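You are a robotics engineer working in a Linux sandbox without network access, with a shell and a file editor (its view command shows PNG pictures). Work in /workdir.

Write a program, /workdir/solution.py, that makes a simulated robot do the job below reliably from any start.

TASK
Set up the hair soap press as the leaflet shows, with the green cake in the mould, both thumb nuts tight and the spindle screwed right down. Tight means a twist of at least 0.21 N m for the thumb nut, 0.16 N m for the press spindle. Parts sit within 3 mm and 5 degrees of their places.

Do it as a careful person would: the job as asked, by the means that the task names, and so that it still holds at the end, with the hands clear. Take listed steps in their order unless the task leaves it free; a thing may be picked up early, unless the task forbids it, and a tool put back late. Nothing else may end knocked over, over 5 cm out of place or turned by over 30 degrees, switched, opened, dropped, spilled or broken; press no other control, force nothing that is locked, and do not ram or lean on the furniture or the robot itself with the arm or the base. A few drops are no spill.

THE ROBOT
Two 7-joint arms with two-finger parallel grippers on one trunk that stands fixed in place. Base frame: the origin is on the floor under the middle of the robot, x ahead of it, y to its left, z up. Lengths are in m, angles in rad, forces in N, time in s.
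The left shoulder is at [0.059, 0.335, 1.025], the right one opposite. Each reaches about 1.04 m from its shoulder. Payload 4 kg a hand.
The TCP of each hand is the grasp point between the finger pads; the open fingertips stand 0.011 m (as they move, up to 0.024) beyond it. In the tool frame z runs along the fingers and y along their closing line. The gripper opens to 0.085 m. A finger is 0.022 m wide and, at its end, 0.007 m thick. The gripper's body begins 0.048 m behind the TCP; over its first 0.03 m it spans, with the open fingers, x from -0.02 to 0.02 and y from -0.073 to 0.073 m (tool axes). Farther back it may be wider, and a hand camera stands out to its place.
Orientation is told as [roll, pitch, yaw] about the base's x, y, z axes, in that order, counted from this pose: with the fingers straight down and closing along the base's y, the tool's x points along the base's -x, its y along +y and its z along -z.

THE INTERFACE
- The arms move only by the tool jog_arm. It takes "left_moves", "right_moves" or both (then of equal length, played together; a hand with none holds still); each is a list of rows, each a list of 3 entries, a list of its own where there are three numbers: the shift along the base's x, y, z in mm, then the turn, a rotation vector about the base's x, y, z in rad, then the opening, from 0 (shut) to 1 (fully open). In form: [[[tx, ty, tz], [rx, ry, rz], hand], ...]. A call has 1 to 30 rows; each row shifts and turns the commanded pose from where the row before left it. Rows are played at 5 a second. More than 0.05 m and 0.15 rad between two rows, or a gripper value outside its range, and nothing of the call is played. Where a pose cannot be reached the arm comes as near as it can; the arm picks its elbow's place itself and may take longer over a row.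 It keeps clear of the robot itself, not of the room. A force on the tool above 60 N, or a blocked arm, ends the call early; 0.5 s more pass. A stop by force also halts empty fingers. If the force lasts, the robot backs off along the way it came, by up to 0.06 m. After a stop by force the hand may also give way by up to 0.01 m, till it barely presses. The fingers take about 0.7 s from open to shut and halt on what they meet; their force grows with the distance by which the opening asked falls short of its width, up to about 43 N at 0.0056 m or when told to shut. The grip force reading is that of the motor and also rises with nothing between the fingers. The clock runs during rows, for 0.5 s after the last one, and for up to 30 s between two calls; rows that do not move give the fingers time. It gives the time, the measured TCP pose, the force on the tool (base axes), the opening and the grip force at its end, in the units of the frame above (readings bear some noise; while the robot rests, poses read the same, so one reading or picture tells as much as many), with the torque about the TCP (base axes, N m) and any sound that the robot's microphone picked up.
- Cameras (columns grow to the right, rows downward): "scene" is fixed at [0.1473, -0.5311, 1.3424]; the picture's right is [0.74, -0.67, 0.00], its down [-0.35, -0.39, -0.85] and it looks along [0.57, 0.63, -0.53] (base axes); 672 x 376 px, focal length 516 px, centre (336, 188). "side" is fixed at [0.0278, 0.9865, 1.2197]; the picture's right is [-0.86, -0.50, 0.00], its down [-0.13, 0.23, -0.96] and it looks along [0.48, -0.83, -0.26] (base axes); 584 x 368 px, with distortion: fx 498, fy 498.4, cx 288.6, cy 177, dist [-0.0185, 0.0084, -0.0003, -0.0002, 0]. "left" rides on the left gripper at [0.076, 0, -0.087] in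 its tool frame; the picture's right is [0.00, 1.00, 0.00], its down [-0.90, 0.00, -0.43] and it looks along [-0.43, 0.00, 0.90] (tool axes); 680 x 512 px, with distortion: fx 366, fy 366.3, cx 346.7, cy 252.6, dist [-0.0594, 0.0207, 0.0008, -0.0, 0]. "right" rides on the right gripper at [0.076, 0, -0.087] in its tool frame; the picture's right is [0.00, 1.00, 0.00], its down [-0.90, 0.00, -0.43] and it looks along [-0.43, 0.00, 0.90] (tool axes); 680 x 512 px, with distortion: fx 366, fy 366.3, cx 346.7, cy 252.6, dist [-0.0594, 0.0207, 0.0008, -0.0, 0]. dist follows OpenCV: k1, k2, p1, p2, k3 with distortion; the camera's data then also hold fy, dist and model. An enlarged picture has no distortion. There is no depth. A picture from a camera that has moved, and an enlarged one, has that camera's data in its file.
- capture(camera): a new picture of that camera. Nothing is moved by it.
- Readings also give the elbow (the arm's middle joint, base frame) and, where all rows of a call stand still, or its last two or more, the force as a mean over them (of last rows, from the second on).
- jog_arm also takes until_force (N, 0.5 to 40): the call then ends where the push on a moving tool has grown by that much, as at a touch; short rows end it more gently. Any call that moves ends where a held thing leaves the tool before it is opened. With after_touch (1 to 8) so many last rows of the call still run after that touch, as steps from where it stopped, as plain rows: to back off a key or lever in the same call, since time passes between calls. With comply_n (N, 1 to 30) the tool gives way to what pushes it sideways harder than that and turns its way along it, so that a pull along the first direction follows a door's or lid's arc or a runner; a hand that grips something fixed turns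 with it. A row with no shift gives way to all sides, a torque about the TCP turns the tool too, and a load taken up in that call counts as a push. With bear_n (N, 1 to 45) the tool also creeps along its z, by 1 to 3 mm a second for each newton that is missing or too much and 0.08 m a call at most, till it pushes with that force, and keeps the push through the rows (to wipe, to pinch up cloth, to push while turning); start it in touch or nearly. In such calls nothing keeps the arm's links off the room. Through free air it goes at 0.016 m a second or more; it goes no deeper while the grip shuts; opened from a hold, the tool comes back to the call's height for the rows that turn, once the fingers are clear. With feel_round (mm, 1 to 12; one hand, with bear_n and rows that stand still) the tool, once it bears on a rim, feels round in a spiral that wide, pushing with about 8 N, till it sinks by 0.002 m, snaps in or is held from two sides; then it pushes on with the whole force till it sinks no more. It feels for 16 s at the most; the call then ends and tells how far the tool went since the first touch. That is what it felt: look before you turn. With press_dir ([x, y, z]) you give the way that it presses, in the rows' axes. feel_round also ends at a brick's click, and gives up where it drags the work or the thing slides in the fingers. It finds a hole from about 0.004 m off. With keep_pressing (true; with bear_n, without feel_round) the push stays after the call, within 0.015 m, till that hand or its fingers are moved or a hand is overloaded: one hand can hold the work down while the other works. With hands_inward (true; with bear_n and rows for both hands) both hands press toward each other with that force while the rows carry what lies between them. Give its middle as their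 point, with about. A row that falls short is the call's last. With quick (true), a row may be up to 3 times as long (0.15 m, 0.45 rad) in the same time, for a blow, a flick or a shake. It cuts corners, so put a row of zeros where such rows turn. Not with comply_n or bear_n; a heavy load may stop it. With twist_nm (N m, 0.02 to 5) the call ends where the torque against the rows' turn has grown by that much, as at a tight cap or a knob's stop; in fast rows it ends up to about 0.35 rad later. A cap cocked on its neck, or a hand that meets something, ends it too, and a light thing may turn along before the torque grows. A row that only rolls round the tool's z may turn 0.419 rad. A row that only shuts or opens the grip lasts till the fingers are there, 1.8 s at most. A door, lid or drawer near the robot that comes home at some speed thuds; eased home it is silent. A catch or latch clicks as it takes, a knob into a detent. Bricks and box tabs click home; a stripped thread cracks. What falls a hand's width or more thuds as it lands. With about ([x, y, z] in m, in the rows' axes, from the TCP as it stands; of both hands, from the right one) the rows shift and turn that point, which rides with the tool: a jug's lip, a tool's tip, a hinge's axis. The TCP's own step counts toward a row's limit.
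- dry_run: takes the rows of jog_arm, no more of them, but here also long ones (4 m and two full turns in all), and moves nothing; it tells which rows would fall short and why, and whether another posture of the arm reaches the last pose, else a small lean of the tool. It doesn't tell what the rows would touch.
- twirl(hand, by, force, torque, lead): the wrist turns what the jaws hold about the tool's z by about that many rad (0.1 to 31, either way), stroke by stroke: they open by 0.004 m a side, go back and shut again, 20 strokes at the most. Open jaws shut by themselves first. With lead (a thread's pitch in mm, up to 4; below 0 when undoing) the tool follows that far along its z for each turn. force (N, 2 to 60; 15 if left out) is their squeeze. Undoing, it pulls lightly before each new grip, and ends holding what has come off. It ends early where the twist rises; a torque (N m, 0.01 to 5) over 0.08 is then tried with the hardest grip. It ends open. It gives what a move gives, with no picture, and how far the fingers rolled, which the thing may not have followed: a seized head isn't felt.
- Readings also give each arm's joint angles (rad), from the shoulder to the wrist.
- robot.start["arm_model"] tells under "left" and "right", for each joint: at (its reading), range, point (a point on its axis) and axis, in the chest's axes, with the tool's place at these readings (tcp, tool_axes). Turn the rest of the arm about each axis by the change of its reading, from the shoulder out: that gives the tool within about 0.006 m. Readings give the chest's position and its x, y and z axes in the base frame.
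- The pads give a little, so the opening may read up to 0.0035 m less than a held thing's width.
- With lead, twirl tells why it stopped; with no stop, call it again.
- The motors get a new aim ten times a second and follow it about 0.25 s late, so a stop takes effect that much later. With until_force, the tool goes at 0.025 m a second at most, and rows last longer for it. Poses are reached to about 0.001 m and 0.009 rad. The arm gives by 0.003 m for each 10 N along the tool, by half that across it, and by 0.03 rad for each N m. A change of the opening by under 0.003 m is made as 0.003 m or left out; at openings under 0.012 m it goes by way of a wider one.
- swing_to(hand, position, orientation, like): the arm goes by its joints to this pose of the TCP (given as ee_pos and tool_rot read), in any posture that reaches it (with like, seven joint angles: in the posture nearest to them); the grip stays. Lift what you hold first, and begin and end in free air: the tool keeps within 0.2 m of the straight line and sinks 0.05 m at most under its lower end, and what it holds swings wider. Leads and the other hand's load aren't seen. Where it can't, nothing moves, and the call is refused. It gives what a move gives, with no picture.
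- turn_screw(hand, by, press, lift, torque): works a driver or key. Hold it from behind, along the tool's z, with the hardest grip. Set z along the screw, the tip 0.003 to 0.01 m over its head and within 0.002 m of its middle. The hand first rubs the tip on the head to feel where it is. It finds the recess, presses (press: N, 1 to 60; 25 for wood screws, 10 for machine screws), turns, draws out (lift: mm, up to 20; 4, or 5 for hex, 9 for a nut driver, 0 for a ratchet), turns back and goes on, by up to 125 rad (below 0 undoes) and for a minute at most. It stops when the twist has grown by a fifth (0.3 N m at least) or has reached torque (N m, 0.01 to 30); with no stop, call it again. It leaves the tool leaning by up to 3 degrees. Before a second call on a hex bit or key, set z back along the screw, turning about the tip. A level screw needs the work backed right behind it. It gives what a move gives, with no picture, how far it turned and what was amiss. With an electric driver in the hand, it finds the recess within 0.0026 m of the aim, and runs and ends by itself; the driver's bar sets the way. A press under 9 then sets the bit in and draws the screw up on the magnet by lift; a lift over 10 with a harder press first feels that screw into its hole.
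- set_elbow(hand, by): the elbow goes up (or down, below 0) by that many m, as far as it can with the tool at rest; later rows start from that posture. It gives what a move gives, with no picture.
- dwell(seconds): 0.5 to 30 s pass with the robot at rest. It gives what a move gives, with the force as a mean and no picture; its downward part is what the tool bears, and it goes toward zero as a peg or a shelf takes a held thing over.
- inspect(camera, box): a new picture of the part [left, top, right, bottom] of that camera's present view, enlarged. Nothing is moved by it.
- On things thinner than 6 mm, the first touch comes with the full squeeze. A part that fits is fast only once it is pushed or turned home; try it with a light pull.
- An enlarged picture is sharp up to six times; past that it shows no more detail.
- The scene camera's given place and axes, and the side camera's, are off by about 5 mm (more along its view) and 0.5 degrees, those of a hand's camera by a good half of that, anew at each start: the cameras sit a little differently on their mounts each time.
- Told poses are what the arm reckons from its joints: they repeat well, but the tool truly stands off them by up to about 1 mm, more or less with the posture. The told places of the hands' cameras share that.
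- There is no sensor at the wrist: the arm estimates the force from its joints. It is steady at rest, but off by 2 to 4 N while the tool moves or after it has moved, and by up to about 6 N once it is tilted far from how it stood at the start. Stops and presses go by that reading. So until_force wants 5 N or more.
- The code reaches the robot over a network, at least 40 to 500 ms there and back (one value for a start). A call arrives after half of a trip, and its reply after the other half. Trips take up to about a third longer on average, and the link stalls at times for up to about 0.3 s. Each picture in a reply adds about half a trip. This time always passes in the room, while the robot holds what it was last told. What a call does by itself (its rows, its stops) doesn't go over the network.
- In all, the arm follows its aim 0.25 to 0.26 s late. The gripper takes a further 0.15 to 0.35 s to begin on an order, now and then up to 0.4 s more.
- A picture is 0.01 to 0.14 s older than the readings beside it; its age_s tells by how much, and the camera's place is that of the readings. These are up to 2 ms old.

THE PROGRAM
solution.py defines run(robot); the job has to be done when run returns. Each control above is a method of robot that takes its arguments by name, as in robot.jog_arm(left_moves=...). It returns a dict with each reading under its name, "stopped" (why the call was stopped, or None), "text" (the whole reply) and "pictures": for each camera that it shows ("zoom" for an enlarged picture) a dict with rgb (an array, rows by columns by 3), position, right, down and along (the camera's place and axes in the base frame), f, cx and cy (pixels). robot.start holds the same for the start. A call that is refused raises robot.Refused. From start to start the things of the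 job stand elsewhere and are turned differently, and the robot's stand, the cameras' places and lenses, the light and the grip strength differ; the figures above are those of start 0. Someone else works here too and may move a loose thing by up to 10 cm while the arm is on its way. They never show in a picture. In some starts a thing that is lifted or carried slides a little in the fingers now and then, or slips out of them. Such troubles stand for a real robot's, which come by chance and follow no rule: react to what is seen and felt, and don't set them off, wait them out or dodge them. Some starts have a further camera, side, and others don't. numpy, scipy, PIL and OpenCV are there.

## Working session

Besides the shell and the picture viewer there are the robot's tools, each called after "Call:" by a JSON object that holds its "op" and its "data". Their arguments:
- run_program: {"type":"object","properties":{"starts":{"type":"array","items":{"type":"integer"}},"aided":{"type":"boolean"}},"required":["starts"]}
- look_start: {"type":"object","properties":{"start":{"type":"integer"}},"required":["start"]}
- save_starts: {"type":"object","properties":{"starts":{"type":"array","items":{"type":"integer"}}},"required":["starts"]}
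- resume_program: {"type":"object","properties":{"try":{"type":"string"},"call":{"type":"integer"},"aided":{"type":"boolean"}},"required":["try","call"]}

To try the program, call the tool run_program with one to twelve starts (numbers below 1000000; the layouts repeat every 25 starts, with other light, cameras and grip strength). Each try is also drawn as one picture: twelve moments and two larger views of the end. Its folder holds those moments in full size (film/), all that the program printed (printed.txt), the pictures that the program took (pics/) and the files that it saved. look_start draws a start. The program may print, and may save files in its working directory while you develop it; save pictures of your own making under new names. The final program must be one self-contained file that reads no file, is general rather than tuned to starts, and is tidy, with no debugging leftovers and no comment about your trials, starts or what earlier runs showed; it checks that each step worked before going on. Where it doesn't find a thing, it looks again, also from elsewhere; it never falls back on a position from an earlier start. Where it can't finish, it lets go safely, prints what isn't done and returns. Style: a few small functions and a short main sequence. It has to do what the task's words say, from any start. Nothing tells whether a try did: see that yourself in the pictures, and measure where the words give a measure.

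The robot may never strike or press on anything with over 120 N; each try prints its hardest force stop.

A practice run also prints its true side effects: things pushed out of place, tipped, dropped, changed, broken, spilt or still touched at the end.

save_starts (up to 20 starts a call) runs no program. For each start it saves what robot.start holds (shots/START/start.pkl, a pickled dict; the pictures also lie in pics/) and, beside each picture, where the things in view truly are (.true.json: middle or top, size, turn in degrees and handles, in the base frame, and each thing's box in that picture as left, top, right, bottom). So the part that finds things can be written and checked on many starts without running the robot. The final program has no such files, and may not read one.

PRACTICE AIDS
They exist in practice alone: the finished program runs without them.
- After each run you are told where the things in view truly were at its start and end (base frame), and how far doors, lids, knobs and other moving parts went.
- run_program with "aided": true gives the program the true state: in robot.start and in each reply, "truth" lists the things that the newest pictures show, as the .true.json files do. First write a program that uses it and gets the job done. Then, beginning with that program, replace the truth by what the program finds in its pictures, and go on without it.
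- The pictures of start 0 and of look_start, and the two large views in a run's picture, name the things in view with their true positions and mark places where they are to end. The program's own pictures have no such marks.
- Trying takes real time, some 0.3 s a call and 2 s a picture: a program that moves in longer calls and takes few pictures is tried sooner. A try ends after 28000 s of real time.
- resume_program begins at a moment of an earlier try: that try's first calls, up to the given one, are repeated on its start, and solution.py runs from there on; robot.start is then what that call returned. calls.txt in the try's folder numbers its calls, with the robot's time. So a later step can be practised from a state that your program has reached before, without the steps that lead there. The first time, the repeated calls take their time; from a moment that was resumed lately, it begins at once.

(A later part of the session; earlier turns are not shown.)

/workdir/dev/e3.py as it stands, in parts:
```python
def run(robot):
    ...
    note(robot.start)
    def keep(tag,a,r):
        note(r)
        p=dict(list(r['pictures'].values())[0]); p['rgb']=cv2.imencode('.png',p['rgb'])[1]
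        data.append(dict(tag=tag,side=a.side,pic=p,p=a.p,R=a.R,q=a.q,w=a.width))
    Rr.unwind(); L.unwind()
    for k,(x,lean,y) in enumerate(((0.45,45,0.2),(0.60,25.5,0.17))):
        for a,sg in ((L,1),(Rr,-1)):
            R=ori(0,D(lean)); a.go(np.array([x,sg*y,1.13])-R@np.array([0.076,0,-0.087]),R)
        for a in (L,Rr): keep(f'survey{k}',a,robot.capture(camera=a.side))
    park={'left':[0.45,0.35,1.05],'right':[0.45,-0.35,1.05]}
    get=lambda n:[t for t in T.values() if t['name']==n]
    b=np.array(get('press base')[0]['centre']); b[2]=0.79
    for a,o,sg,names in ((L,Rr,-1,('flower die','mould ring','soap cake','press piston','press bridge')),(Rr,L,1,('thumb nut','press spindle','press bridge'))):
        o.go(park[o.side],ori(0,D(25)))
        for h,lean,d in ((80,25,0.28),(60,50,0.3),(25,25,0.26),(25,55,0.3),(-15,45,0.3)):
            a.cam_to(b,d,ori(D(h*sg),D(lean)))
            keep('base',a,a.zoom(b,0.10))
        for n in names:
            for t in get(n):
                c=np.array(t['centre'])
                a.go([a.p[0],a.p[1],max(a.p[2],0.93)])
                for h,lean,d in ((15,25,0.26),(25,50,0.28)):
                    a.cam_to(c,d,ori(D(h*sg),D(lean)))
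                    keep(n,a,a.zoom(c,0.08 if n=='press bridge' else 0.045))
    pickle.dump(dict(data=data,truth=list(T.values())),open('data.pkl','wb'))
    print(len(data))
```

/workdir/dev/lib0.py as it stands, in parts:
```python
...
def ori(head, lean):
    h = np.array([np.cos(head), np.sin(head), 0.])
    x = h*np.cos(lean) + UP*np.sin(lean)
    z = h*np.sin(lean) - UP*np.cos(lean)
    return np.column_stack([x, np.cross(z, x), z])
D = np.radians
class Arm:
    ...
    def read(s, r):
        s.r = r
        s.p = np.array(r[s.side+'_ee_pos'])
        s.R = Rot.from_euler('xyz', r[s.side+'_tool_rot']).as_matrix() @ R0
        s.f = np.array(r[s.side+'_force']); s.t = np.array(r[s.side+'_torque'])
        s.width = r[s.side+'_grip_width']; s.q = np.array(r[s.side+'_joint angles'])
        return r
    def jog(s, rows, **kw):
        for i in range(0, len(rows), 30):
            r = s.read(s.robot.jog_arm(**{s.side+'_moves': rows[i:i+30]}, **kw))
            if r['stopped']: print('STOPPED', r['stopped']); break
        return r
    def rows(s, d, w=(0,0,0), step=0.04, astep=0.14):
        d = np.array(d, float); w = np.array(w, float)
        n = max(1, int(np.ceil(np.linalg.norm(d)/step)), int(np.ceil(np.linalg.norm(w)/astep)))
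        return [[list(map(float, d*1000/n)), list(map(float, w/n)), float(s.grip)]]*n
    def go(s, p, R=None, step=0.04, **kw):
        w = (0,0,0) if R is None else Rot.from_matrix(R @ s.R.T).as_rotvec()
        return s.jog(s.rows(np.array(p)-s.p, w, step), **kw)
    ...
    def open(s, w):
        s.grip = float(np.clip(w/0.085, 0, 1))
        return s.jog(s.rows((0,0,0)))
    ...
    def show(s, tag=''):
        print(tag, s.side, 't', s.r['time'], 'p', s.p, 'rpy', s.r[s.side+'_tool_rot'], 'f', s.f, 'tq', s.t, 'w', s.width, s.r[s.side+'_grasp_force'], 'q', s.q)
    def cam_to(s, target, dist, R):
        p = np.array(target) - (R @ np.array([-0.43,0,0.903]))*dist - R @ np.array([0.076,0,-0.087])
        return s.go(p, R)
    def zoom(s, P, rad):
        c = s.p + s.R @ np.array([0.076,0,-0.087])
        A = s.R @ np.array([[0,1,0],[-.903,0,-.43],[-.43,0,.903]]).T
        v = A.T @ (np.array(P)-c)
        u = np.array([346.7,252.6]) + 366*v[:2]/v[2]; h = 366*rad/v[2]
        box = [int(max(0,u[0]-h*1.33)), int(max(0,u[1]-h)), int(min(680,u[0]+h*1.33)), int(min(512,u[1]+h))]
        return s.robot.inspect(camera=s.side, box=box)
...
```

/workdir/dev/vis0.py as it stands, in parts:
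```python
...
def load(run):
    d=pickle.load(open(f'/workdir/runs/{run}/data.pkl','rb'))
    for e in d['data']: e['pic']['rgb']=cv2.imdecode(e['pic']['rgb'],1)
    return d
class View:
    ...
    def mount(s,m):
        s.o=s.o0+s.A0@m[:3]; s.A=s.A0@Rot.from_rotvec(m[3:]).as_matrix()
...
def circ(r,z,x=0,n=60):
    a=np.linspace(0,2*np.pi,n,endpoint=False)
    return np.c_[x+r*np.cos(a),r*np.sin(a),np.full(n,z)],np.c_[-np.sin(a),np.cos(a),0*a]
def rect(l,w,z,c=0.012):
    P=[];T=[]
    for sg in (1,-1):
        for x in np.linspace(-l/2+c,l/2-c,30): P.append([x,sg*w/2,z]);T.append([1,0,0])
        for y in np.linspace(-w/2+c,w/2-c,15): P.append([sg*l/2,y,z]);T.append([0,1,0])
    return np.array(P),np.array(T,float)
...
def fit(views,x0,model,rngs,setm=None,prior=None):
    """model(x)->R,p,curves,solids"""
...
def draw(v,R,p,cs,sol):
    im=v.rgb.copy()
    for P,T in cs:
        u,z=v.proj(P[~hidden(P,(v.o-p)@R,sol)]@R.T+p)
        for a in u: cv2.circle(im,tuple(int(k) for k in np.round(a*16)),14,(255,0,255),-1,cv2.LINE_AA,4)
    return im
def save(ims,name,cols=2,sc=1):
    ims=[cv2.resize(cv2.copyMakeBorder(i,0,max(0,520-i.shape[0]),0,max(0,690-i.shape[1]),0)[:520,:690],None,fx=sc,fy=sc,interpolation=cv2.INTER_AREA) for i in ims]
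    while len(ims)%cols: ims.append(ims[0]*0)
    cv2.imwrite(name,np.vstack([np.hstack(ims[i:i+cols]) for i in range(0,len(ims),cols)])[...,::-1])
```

View /workdir/pics/a.png

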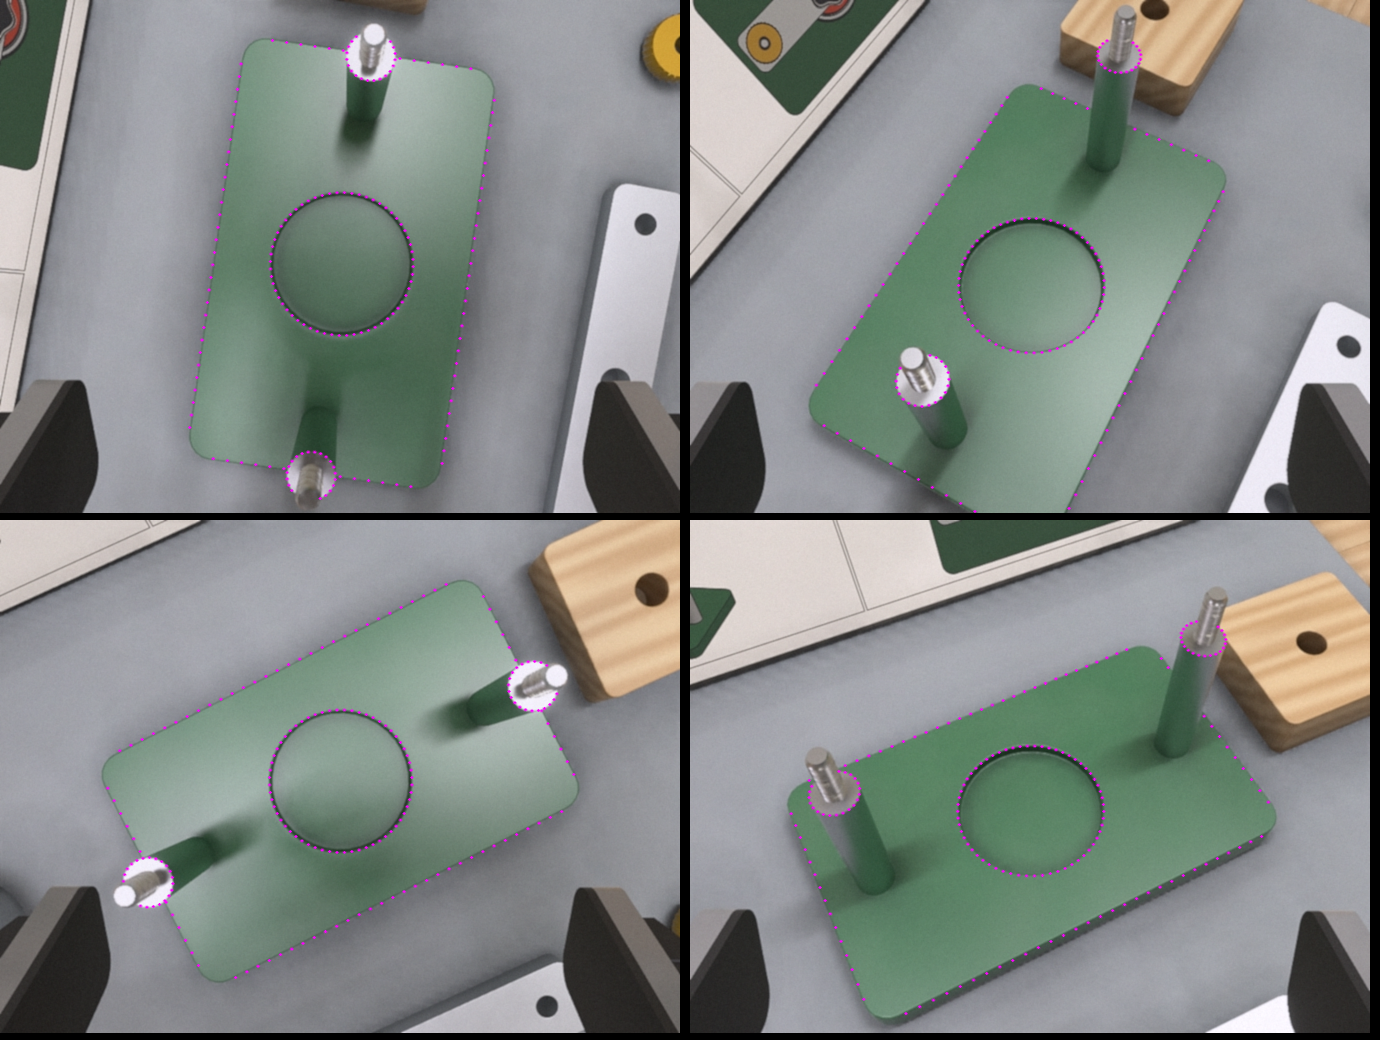

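```bash
cd /workdir; cat > dev/dims2.py <<'EOF'
from vis0 import *
G={'flower die':[(29.5,0),(29.5,7),(24.5,17),(23.5,18)],'mould ring':[(29,0),(29,44),(26,44),(25,43)],'soap cake':[(22.3,1.5),(22.3,20.5)],
'press piston':[(24.5,0.5),(24.3,13.7),(10.8,31.7),(11,14)],'thumb nut':[(13.8,0),(13.5,14),(4.3,14)]}
S={'flower die':lambda c:[(0,.0295,0,c[1][1]),(0,.0245,0,.017),(0,.0235,0,.018)],'mould ring':lambda c:[(0,.029,0,.043)],'soap cake':lambda c:[(0,.0223,0,.0205)],'press piston':lambda c:[(0,.0245,0,c[1][1]),(0,.011,0,.0317)],'thumb nut':lambda c:[(0,.0135,0,.014)]}
ims=[]
for run in ('006_start0','006_start4'):
  d=load(run); tb=[t for t in d['truth'] if t['name']=='press base'][0]
  for side in ('left','right'):
    V=[View(e) for e in d['data'] if e['tag']=='base' and e['side']==side]
    def model(x):
        cs=[rect(.1834,.1094,.014),circ(.0309,.014)]+[circ(.008,.086,s*.07,24) for s in (1,-1)]
        return Rot.from_rotvec([0,0,x[3]]).as_matrix(),x[:3],cs,[(s*.07,r,0,z) for s in (1,-1) for r,z in ((.008,.086),(.004,.108))]
    def setm(x):
        for v in V: v.mount(x[4:10])
    x=np.r_[tb['centre'][:2],.754,np.radians(tb['yaw']),np.zeros(6)]
    x,r=fit(V,x,model,(.008,.006,.004,.003,.002,.001,.001),setm); m=x[4:10]
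    print(run,side,x[:4],m*1000,np.median(abs(r)))
    for v in V: print('    view shift',(fit([v],x[:4],model,(.002,.001))[0]-x[:4])*1000)
    for n in G:
      E=[e for e in d['data'] if e['tag']==n and e['side']==side]
      for k,t in enumerate([t for t in d['truth'] if t['name']==n]):
        V=[View(e) for e in E[2*k:2*k+2]]
        if not V or t['tilt']: continue
        for v in V: v.mount(m)
        def model2(x):
            c=x[3:].reshape(-1,2) if len(x)>3 else np.array(G[n])/1000
            return np.eye(3),x[:3],[circ(*a) for a in c],S[n](c)
        y,r=fit(V,np.r_[t['centre'][:2],.754],model2,(.003,.002,.001))
        g=np.array(G[n]).ravel()/1000
        y,r=fit(V,np.r_[y,g],model2,(.0015,.001,.0006,.0005),prior=lambda x:[(x[4]-g[1])*1e4])
        print('  ',n,t['centre'],y[:3],np.round(y[3:]*1000,1),np.median(abs(r)))
        if run=='006_start0': ims.append(draw(V[1],*model2(y)))
save(ims,'/workdir/pics/a.png',3,0.66)
EOF
cd dev; python3 dims2.py
```

```text
006_start0 left [ 0.7141 -0.0055  0.753  -1.5268] [ 0.5831 -2.5969  0.1904 -6.1172 -1.918  -8.1367] 0.1650616483111164
    view shift [-0.078   0.1132 -0.1998  6.4704]
    view shift [ 0.1174 -0.2055 -0.3195 -1.0971]
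    view shift [ 0.0093  0.1271 -0.2272 -0.0687]
    view shift [-0.1908 -0.0728  0.3315 -0.5652]
    view shift [-0.0665  0.0013  0.2281  0.5832]
   flower die [0.552, 0.172, 0.763] [0.5523 0.1714 0.7557] [29.6 -0.  29.5  6.5 24.5 15.3 23.3 16.6] 0.022635096204343858
   mould ring [0.719, 0.179, 0.776] [0.7197 0.1784 0.7532] [29.2 -0.  29.1 44.1 26.2 44.2 26.2 44.2] 0.019042094838565816
   soap cake [0.52, 0.066, 0.765] [0.5206 0.0658 0.7553] [22.4  1.5 22.2 18.8] 0.061552162862737084
   press piston [0.729, 0.267, 0.77] [0.7293 0.2665 0.7551] [24.5  0.5 24.3 14.8 10.5 31.6 10.9 15.3] 0.08789103401695027
006_start0 right [ 0.7137 -0.0064  0.753  -1.5456] [ 1.0735 -3.0126  1.3982 -4.4972 12.014   8.6348] 0.17001813461992663
    view shift [-0.017   0.0617  0.2429  0.9635]
    view shift [ 0.1116  0.1822 -0.3795 -0.0233]
    view shift [ 0.1128 -0.2256  0.8535 -0.2883]
    view shift [-0.0111  0.0176 -0.044  -0.1615]
    view shift [ 0.0148  0.0488  0.0527 -0.5284]
   thumb nut [0.585, -0.125, 0.761] [ 0.5852 -0.1255  0.7546] [14.1  0.  13.5 13.3  4.3 13.4] 0.028878770746242892
   thumb nut [0.591, -0.186, 0.761] [ 0.5906 -0.1865  0.7559] [14.  -0.  13.5 12.5  4.3 13.4] 0.05680296489423977
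006_start4 left [ 0.72    0.1367  0.7528 -1.5598] [-0.6452 -3.2824  2.0129 -1.1708  3.608  14.2048] 0.2587231631790844
    view shift [-0.6175 -0.0991  0.5964  7.0837]
    view shift [ 0.1136  0.2452  0.398  -1.0197]
    view shift [-0.0171 -0.0307  0.3519  0.046 ]
    view shift [0.816  1.5749 0.3294 0.6072]
    view shift [ 0.2414 -0.0505 -0.8678  0.1509]
   flower die [0.543, 0.358, 0.763] [  0.4424   0.4065 345.7176] [    203.2      -0.        0.  -344700.2      24.6 -344466.       23.4      16.3] 2.755980100375556e-12
   mould ring [0.72, 0.292, 0.776] [0.7231 0.2933 0.7525] [29.1  0.  29.1 44.7 26.2 44.8 25.7 42.1] 0.04092972193014377
006_start4 right [ 0.7187  0.1374  0.7525 -1.5496] [-0.3907 -4.2828 -5.632  -6.9896 -3.4572 -0.5441] 0.15287065097607327
    view shift [ 0.0704 -0.1369 -0.386  -0.0755]
    view shift [ 0.0537  0.3319 -0.1677  1.0312]
    view shift [ 0.0698 -0.0359 -0.1117 -0.356 ]
    view shift [-0.0764 -0.0371  0.0692 -0.0526]
    view shift [ 0.0116  0.0254 -0.053  -0.9151]
   thumb nut [0.606, -0.006, 0.761] [ 0.6063 -0.0048  0.7544] [13.9  0.  13.5 13.   4.3 13.4] 0.07851275869715194
   thumb nut [0.667, -0.053, 0.761] [ 0.6676 -0.0524  0.7545] [14.1 -0.  13.6 12.5  4.3 13.2] 0.05048831741447106
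```

View /workdir/pics/a.png

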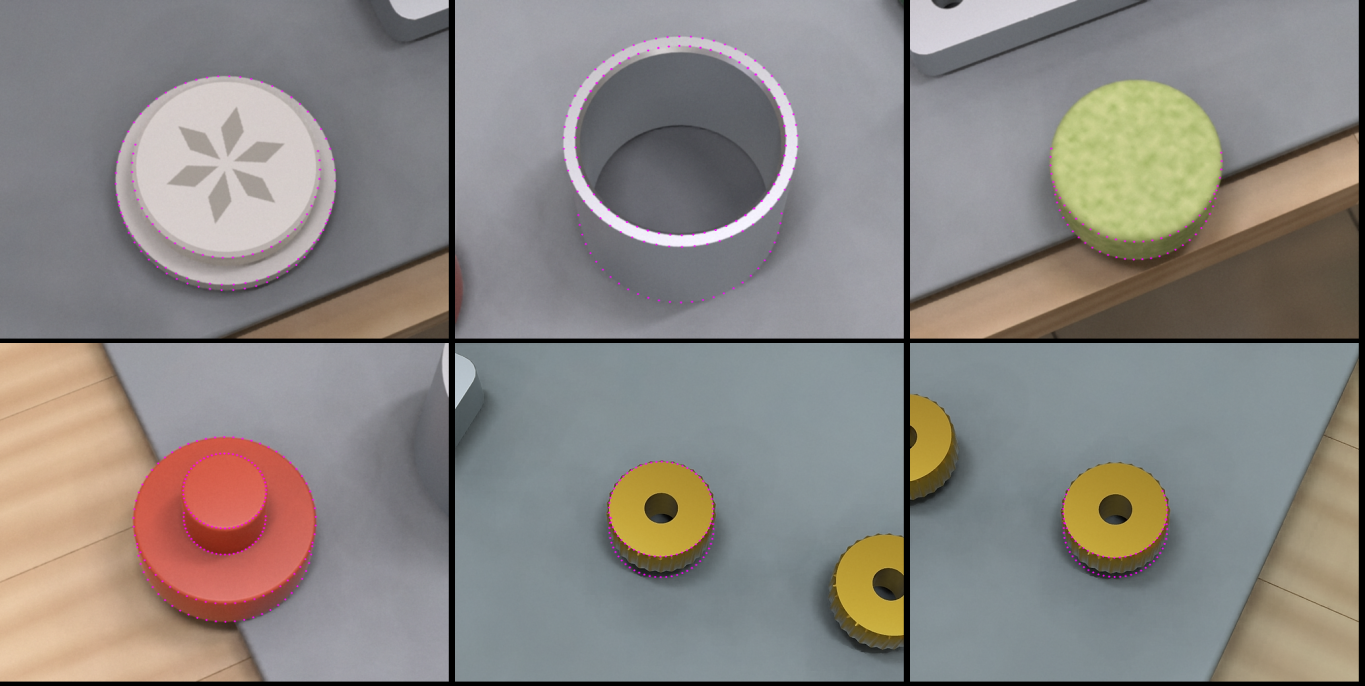

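```bash
cd /workdir; python3 - <<'EOF'
s=open('dev/e3.py').read()
s=s.replace("""    def keep(tag,a,r):
""","""    def keep(tag,a,f):
        a.jog(a.rows((0,0,0))*2); r=f()
""").replace("robot.capture(camera=a.side))","lambda:robot.capture(camera=a.side))").replace("a,a.zoom(","a,lambda:a.zoom(")
s=s.replace("    park={","""    for a in (L,Rr):
        for box in ([110,300,290,440],[410,300,590,440]): keep('finger',a,lambda:robot.inspect(camera=a.side,box=box))
    park={""")
s=s.replace("((80,25,0.28),(60,50,0.3),(25,25,0.26),(25,55,0.3),(-15,45,0.3))","((75,30,0.28),(60,55,0.3),(25,25,0.26),(25,45,0.4),(-10,50,0.3))")
open('dev/e3.py','w').write(s)
s=s.replace("    pickle.dump","""    L.go([0.5,0.12,1.0],ori(0,0))
    for w in (0.085,0.028):
        L.open(w)
        Rr.cam_to([0.5,0.12,1.09],0.36,ori(D(90),D(90))); keep('grip',Rr,lambda:robot.capture(camera='right'))
        L.go([0.5,0.12,1.0],ori(D(-90),0)); keep('grip',Rr,lambda:robot.capture(camera='right')); L.show(); L.go([0.5,0.12,1.0],ori(0,0))
    pickle.dump""")
open('dev/e3b.py','w').write(s)
EOF
cat dev/lib0.py dev/e3b.py > solution.py
```

```text
(no output)
```

Call:
{"op": "run_program", "data": {"starts": [8], "aided": true}}

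```text
start 8: the program ran to its end; ended at 188 s after 134 calls; force stops 0; side effects: none; picture: runs/007_start8/film.png
truly, at the start (base frame, m): press base middle [0.718, -0.065, 0.808], turned -175.0 degrees; flower die middle [0.648, 0.08, 0.763], turned -42.0 degrees; mould ring middle [0.79, 0.064, 0.776], turned -105.0 degrees; soap cake middle [0.616, 0.192, 0.761], turned -102.0 degrees; press piston middle [0.76, 0.162, 0.77], turned -31.0 degrees; press bridge middle [0.565, -0.089, 0.761], turned -88.0 degrees; thumb nut middle [0.556, -0.228, 0.761], turned -154.0 degrees; thumb nut middle [0.581, -0.317, 0.761], turned 82.0 degrees; press spindle middle [0.727, -0.257, 0.788], turned -92.0 degrees
truly, at the end (base frame, m): press base middle [0.718, -0.065, 0.808], turned -175.0 degrees; flower die middle [0.648, 0.08, 0.763], turned -42.0 degrees; mould ring middle [0.79, 0.064, 0.776], turned -105.0 degrees; soap cake middle [0.616, 0.192, 0.761], turned -102.0 degrees; press piston middle [0.76, 0.162, 0.77], turned -31.0 degrees; press bridge middle [0.565, -0.089, 0.761], turned -88.0 degrees; thumb nut middle [0.556, -0.228, 0.761], turned -154.0 degrees; thumb nut middle [0.581, -0.317, 0.761], turned 82.0 degrees; press spindle middle [0.727, -0.257, 0.788], turned -92.0 degrees; work board middle [0.777, -0.078, 0.749], turned -92.0 degrees
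truly, parts that move: green mailer left inner wall turns from 90 (shut) to 0 (open) degrees: 0 at the start, 0 to 0 on the way, 0 at the end; green mailer left front ear turns from 90 (shut) to 0 (open) degrees: -0 at the start, -0 to -0 on the way, -0 at the end; green mailer left wall top turns from 90 (shut) to 0 (open) degrees: 0 at the start, 0 to 0 on the way, 0 at the end; green mailer left outer wall turns from 90 (shut) to 0 (open) degrees: -0 at the start, -0 to -0 on the way, -0 at the end
 left t 171.1 p [0.4997 0.1205 0.9999] rpy [-0.003, 0.004, 1.571] f [-1.8  0.8  0.2] tq [ 0.12 -0.29 -0.01] w 0.0851 0.0 q [ 2.871 -0.787  1.798  1.443  0.766  1.499  0.522]
 left t 183.3 p [0.4992 0.1199 0.9999] rpy [-0.004, 0.002, 1.569] f [ 0.  -0.2 -1. ] tq [ 0.06  0.17 -0.07] w 0.0279 0.1 q [ 2.875 -0.78   1.808  1.443  0.759  1.496  0.527]
40
```

```bash
cd /workdir/dev; python3 - <<'EOF'
from vis0 import *
d=load('007_start8')
save([e['pic']['rgb'] for e in d['data'] if e['tag']=='finger'][:2]+[e['pic']['rgb'] for e in d['data'] if e['tag']=='press spindle'],'/workdir/pics/a.png')
ims=[]
for k,e in enumerate([e for e in d['data'] if e['tag']=='grip']):
    p=e['pic']; K=np.array([[p['f'],0,p['cx']],[0,p['fy'],p['cy']],[0,0,1]])
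    X,Z=np.meshgrid(np.arange(-0.17,0.17,0.0005),np.arange(0.23,-0.03,-0.0005))
    P=np.stack([0.5+X,0.12+0*X,1.0+Z],-1).reshape(-1,3)
    v=(P-p['position'])@np.array([p['right'],p['down'],p['along']]).T
    u=cv2.projectPoints(v,np.zeros(3),np.zeros(3),K,np.array(p['dist']))[0].reshape(*X.shape,2).astype(np.float32)
    im=cv2.remap(p['rgb'],u,None,cv2.INTER_CUBIC); im=(255*(im/255)**0.6).astype(np.uint8)
    for x in range(-16,17,2): cv2.line(im,(340+x*20,0),(340+x*20,520),(0,255,255) if x else (255,0,0),1) if x%4==0 else None
    for z in range(0,23,4): cv2.line(im,(0,460-z*20),(680,460-z*20),(0,255,255) if z else (255,0,0),1)
    ims.append(im); print(p['position'])
save(ims,'/workdir/pics/b.png')
EOF
```

```text
[ 0.4999 -0.2055  1.2442]
[ 0.4998 -0.2055  1.2442]
[ 0.4998 -0.2057  1.2451]
[ 0.4998 -0.2057  1.2451]
```

View /workdir/pics/a.png

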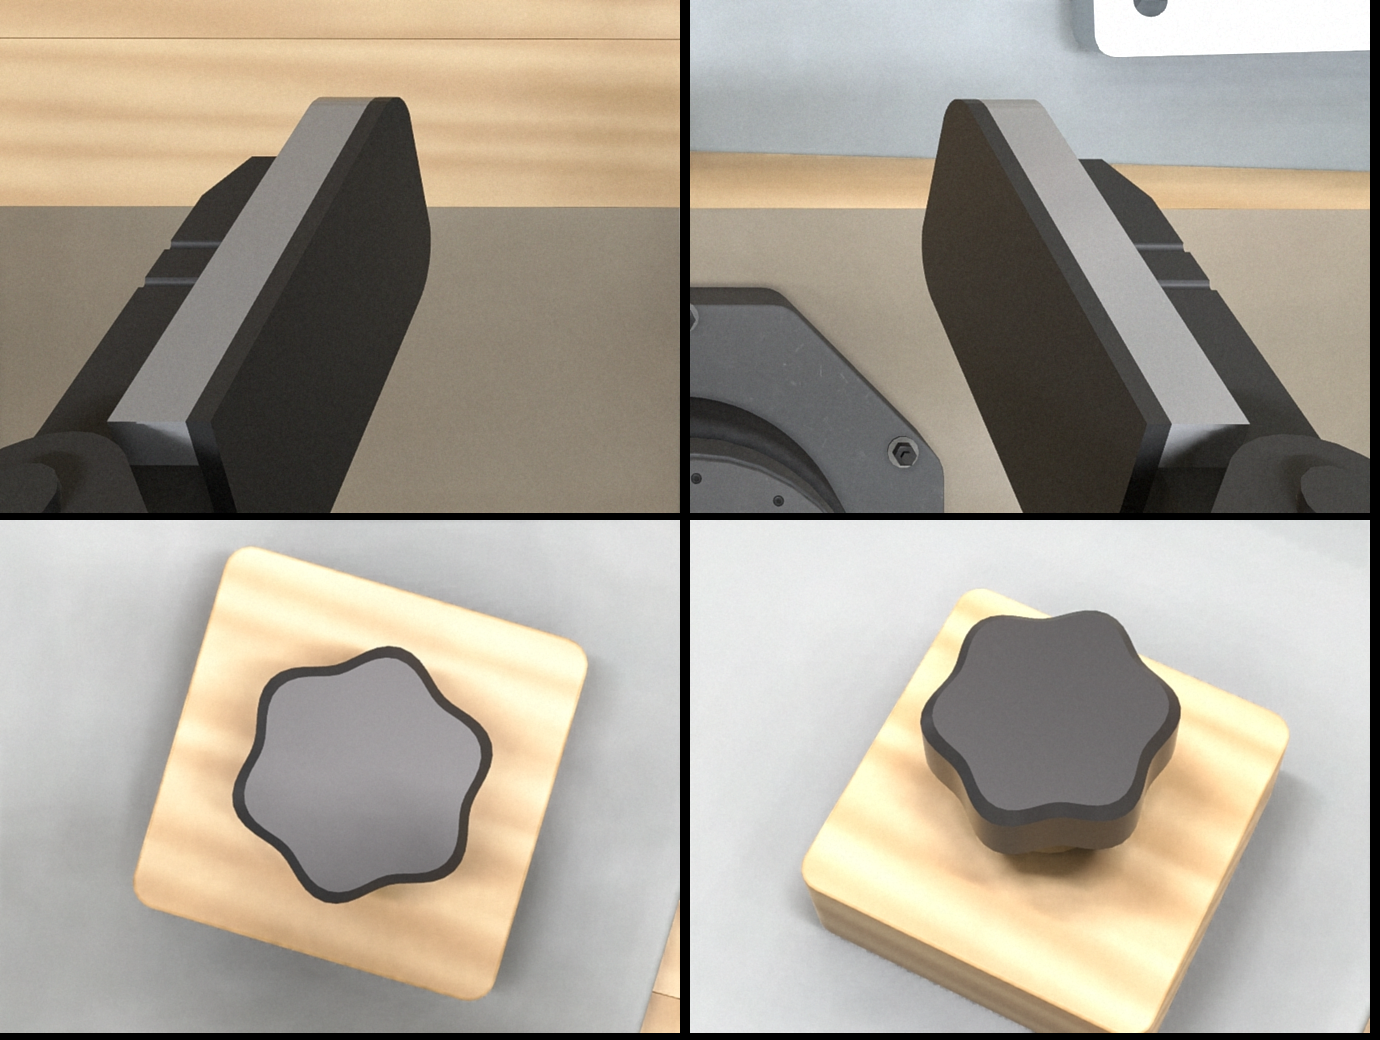

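View /workdir/pics/b.png

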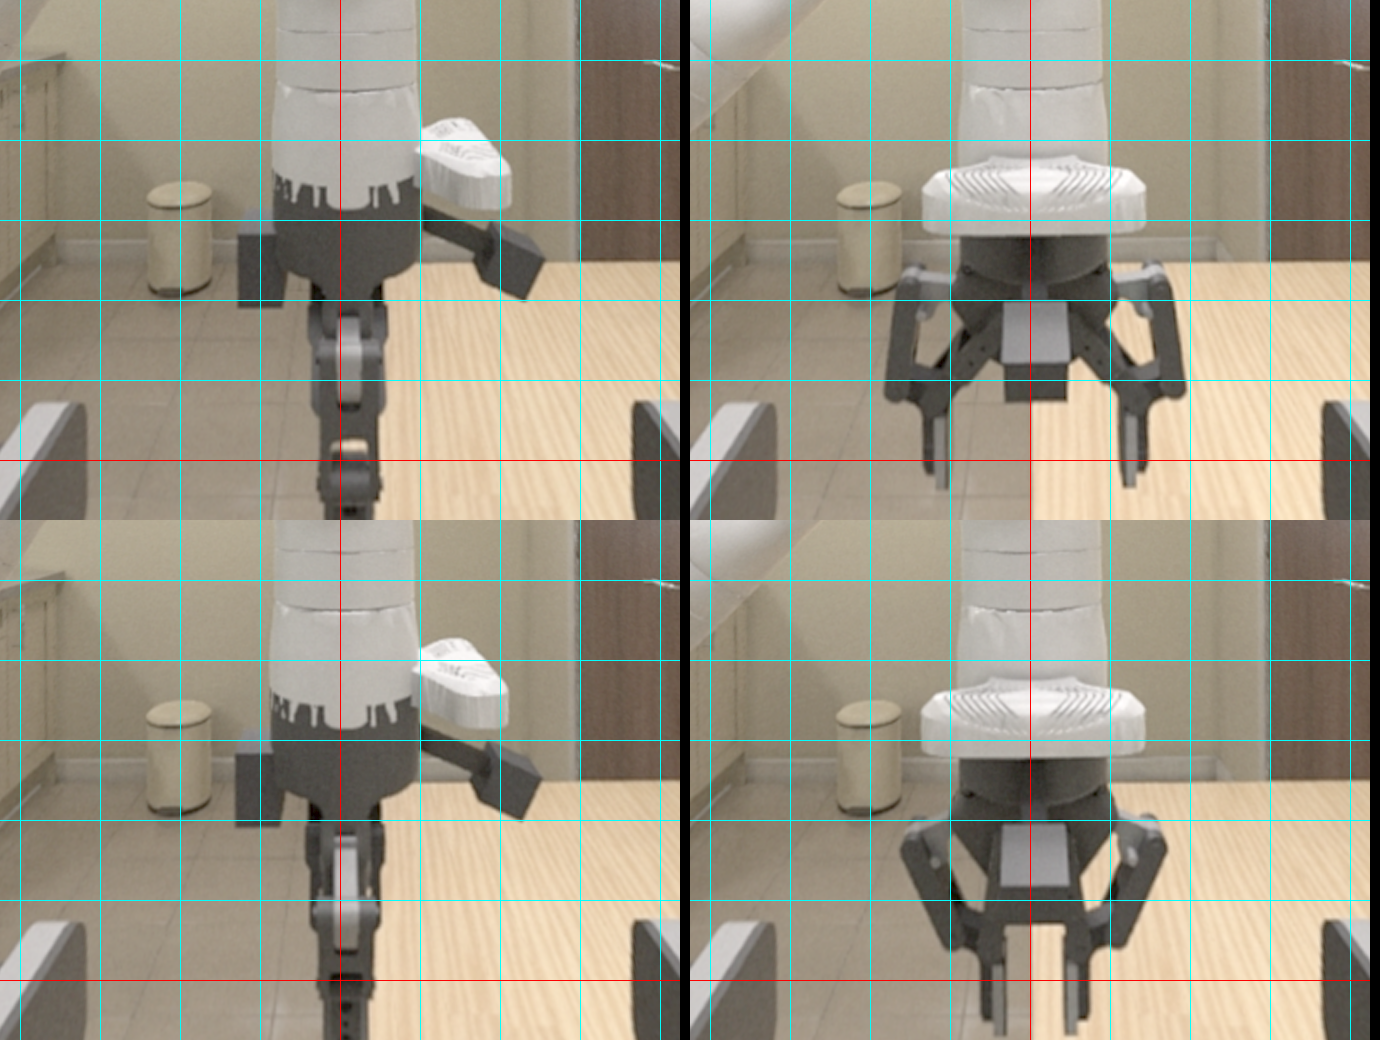

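```bash
cd /workdir; python3 - <<'EOF'
s=open('dev/e3.py').read()
s=s.replace("""    for a in (L,Rr):
        for box in ([110,300,290,440],[410,300,590,440]): keep('finger',a,lambda:robot.inspect(camera=a.side,box=box))
""","")
s=s.replace("""            keep('base',a,lambda:a.zoom(b,0.10))
""","""            keep('base',a,lambda:a.zoom(b,0.10))
            if d==0.26:
                for box in ([110,300,290,440],[410,300,590,440]): keep('finger',a,lambda:robot.inspect(camera=a.side,box=box))
""")
s=s.replace("        a.jog(a.rows((0,0,0))*2); r=f()","        a.jog(a.rows((0,0,0))); r=f()")
open('dev/e3.py','w').write(s)
EOF
cat dev/lib0.py dev/e3.py > solution.py
```

```text
(no output)
```

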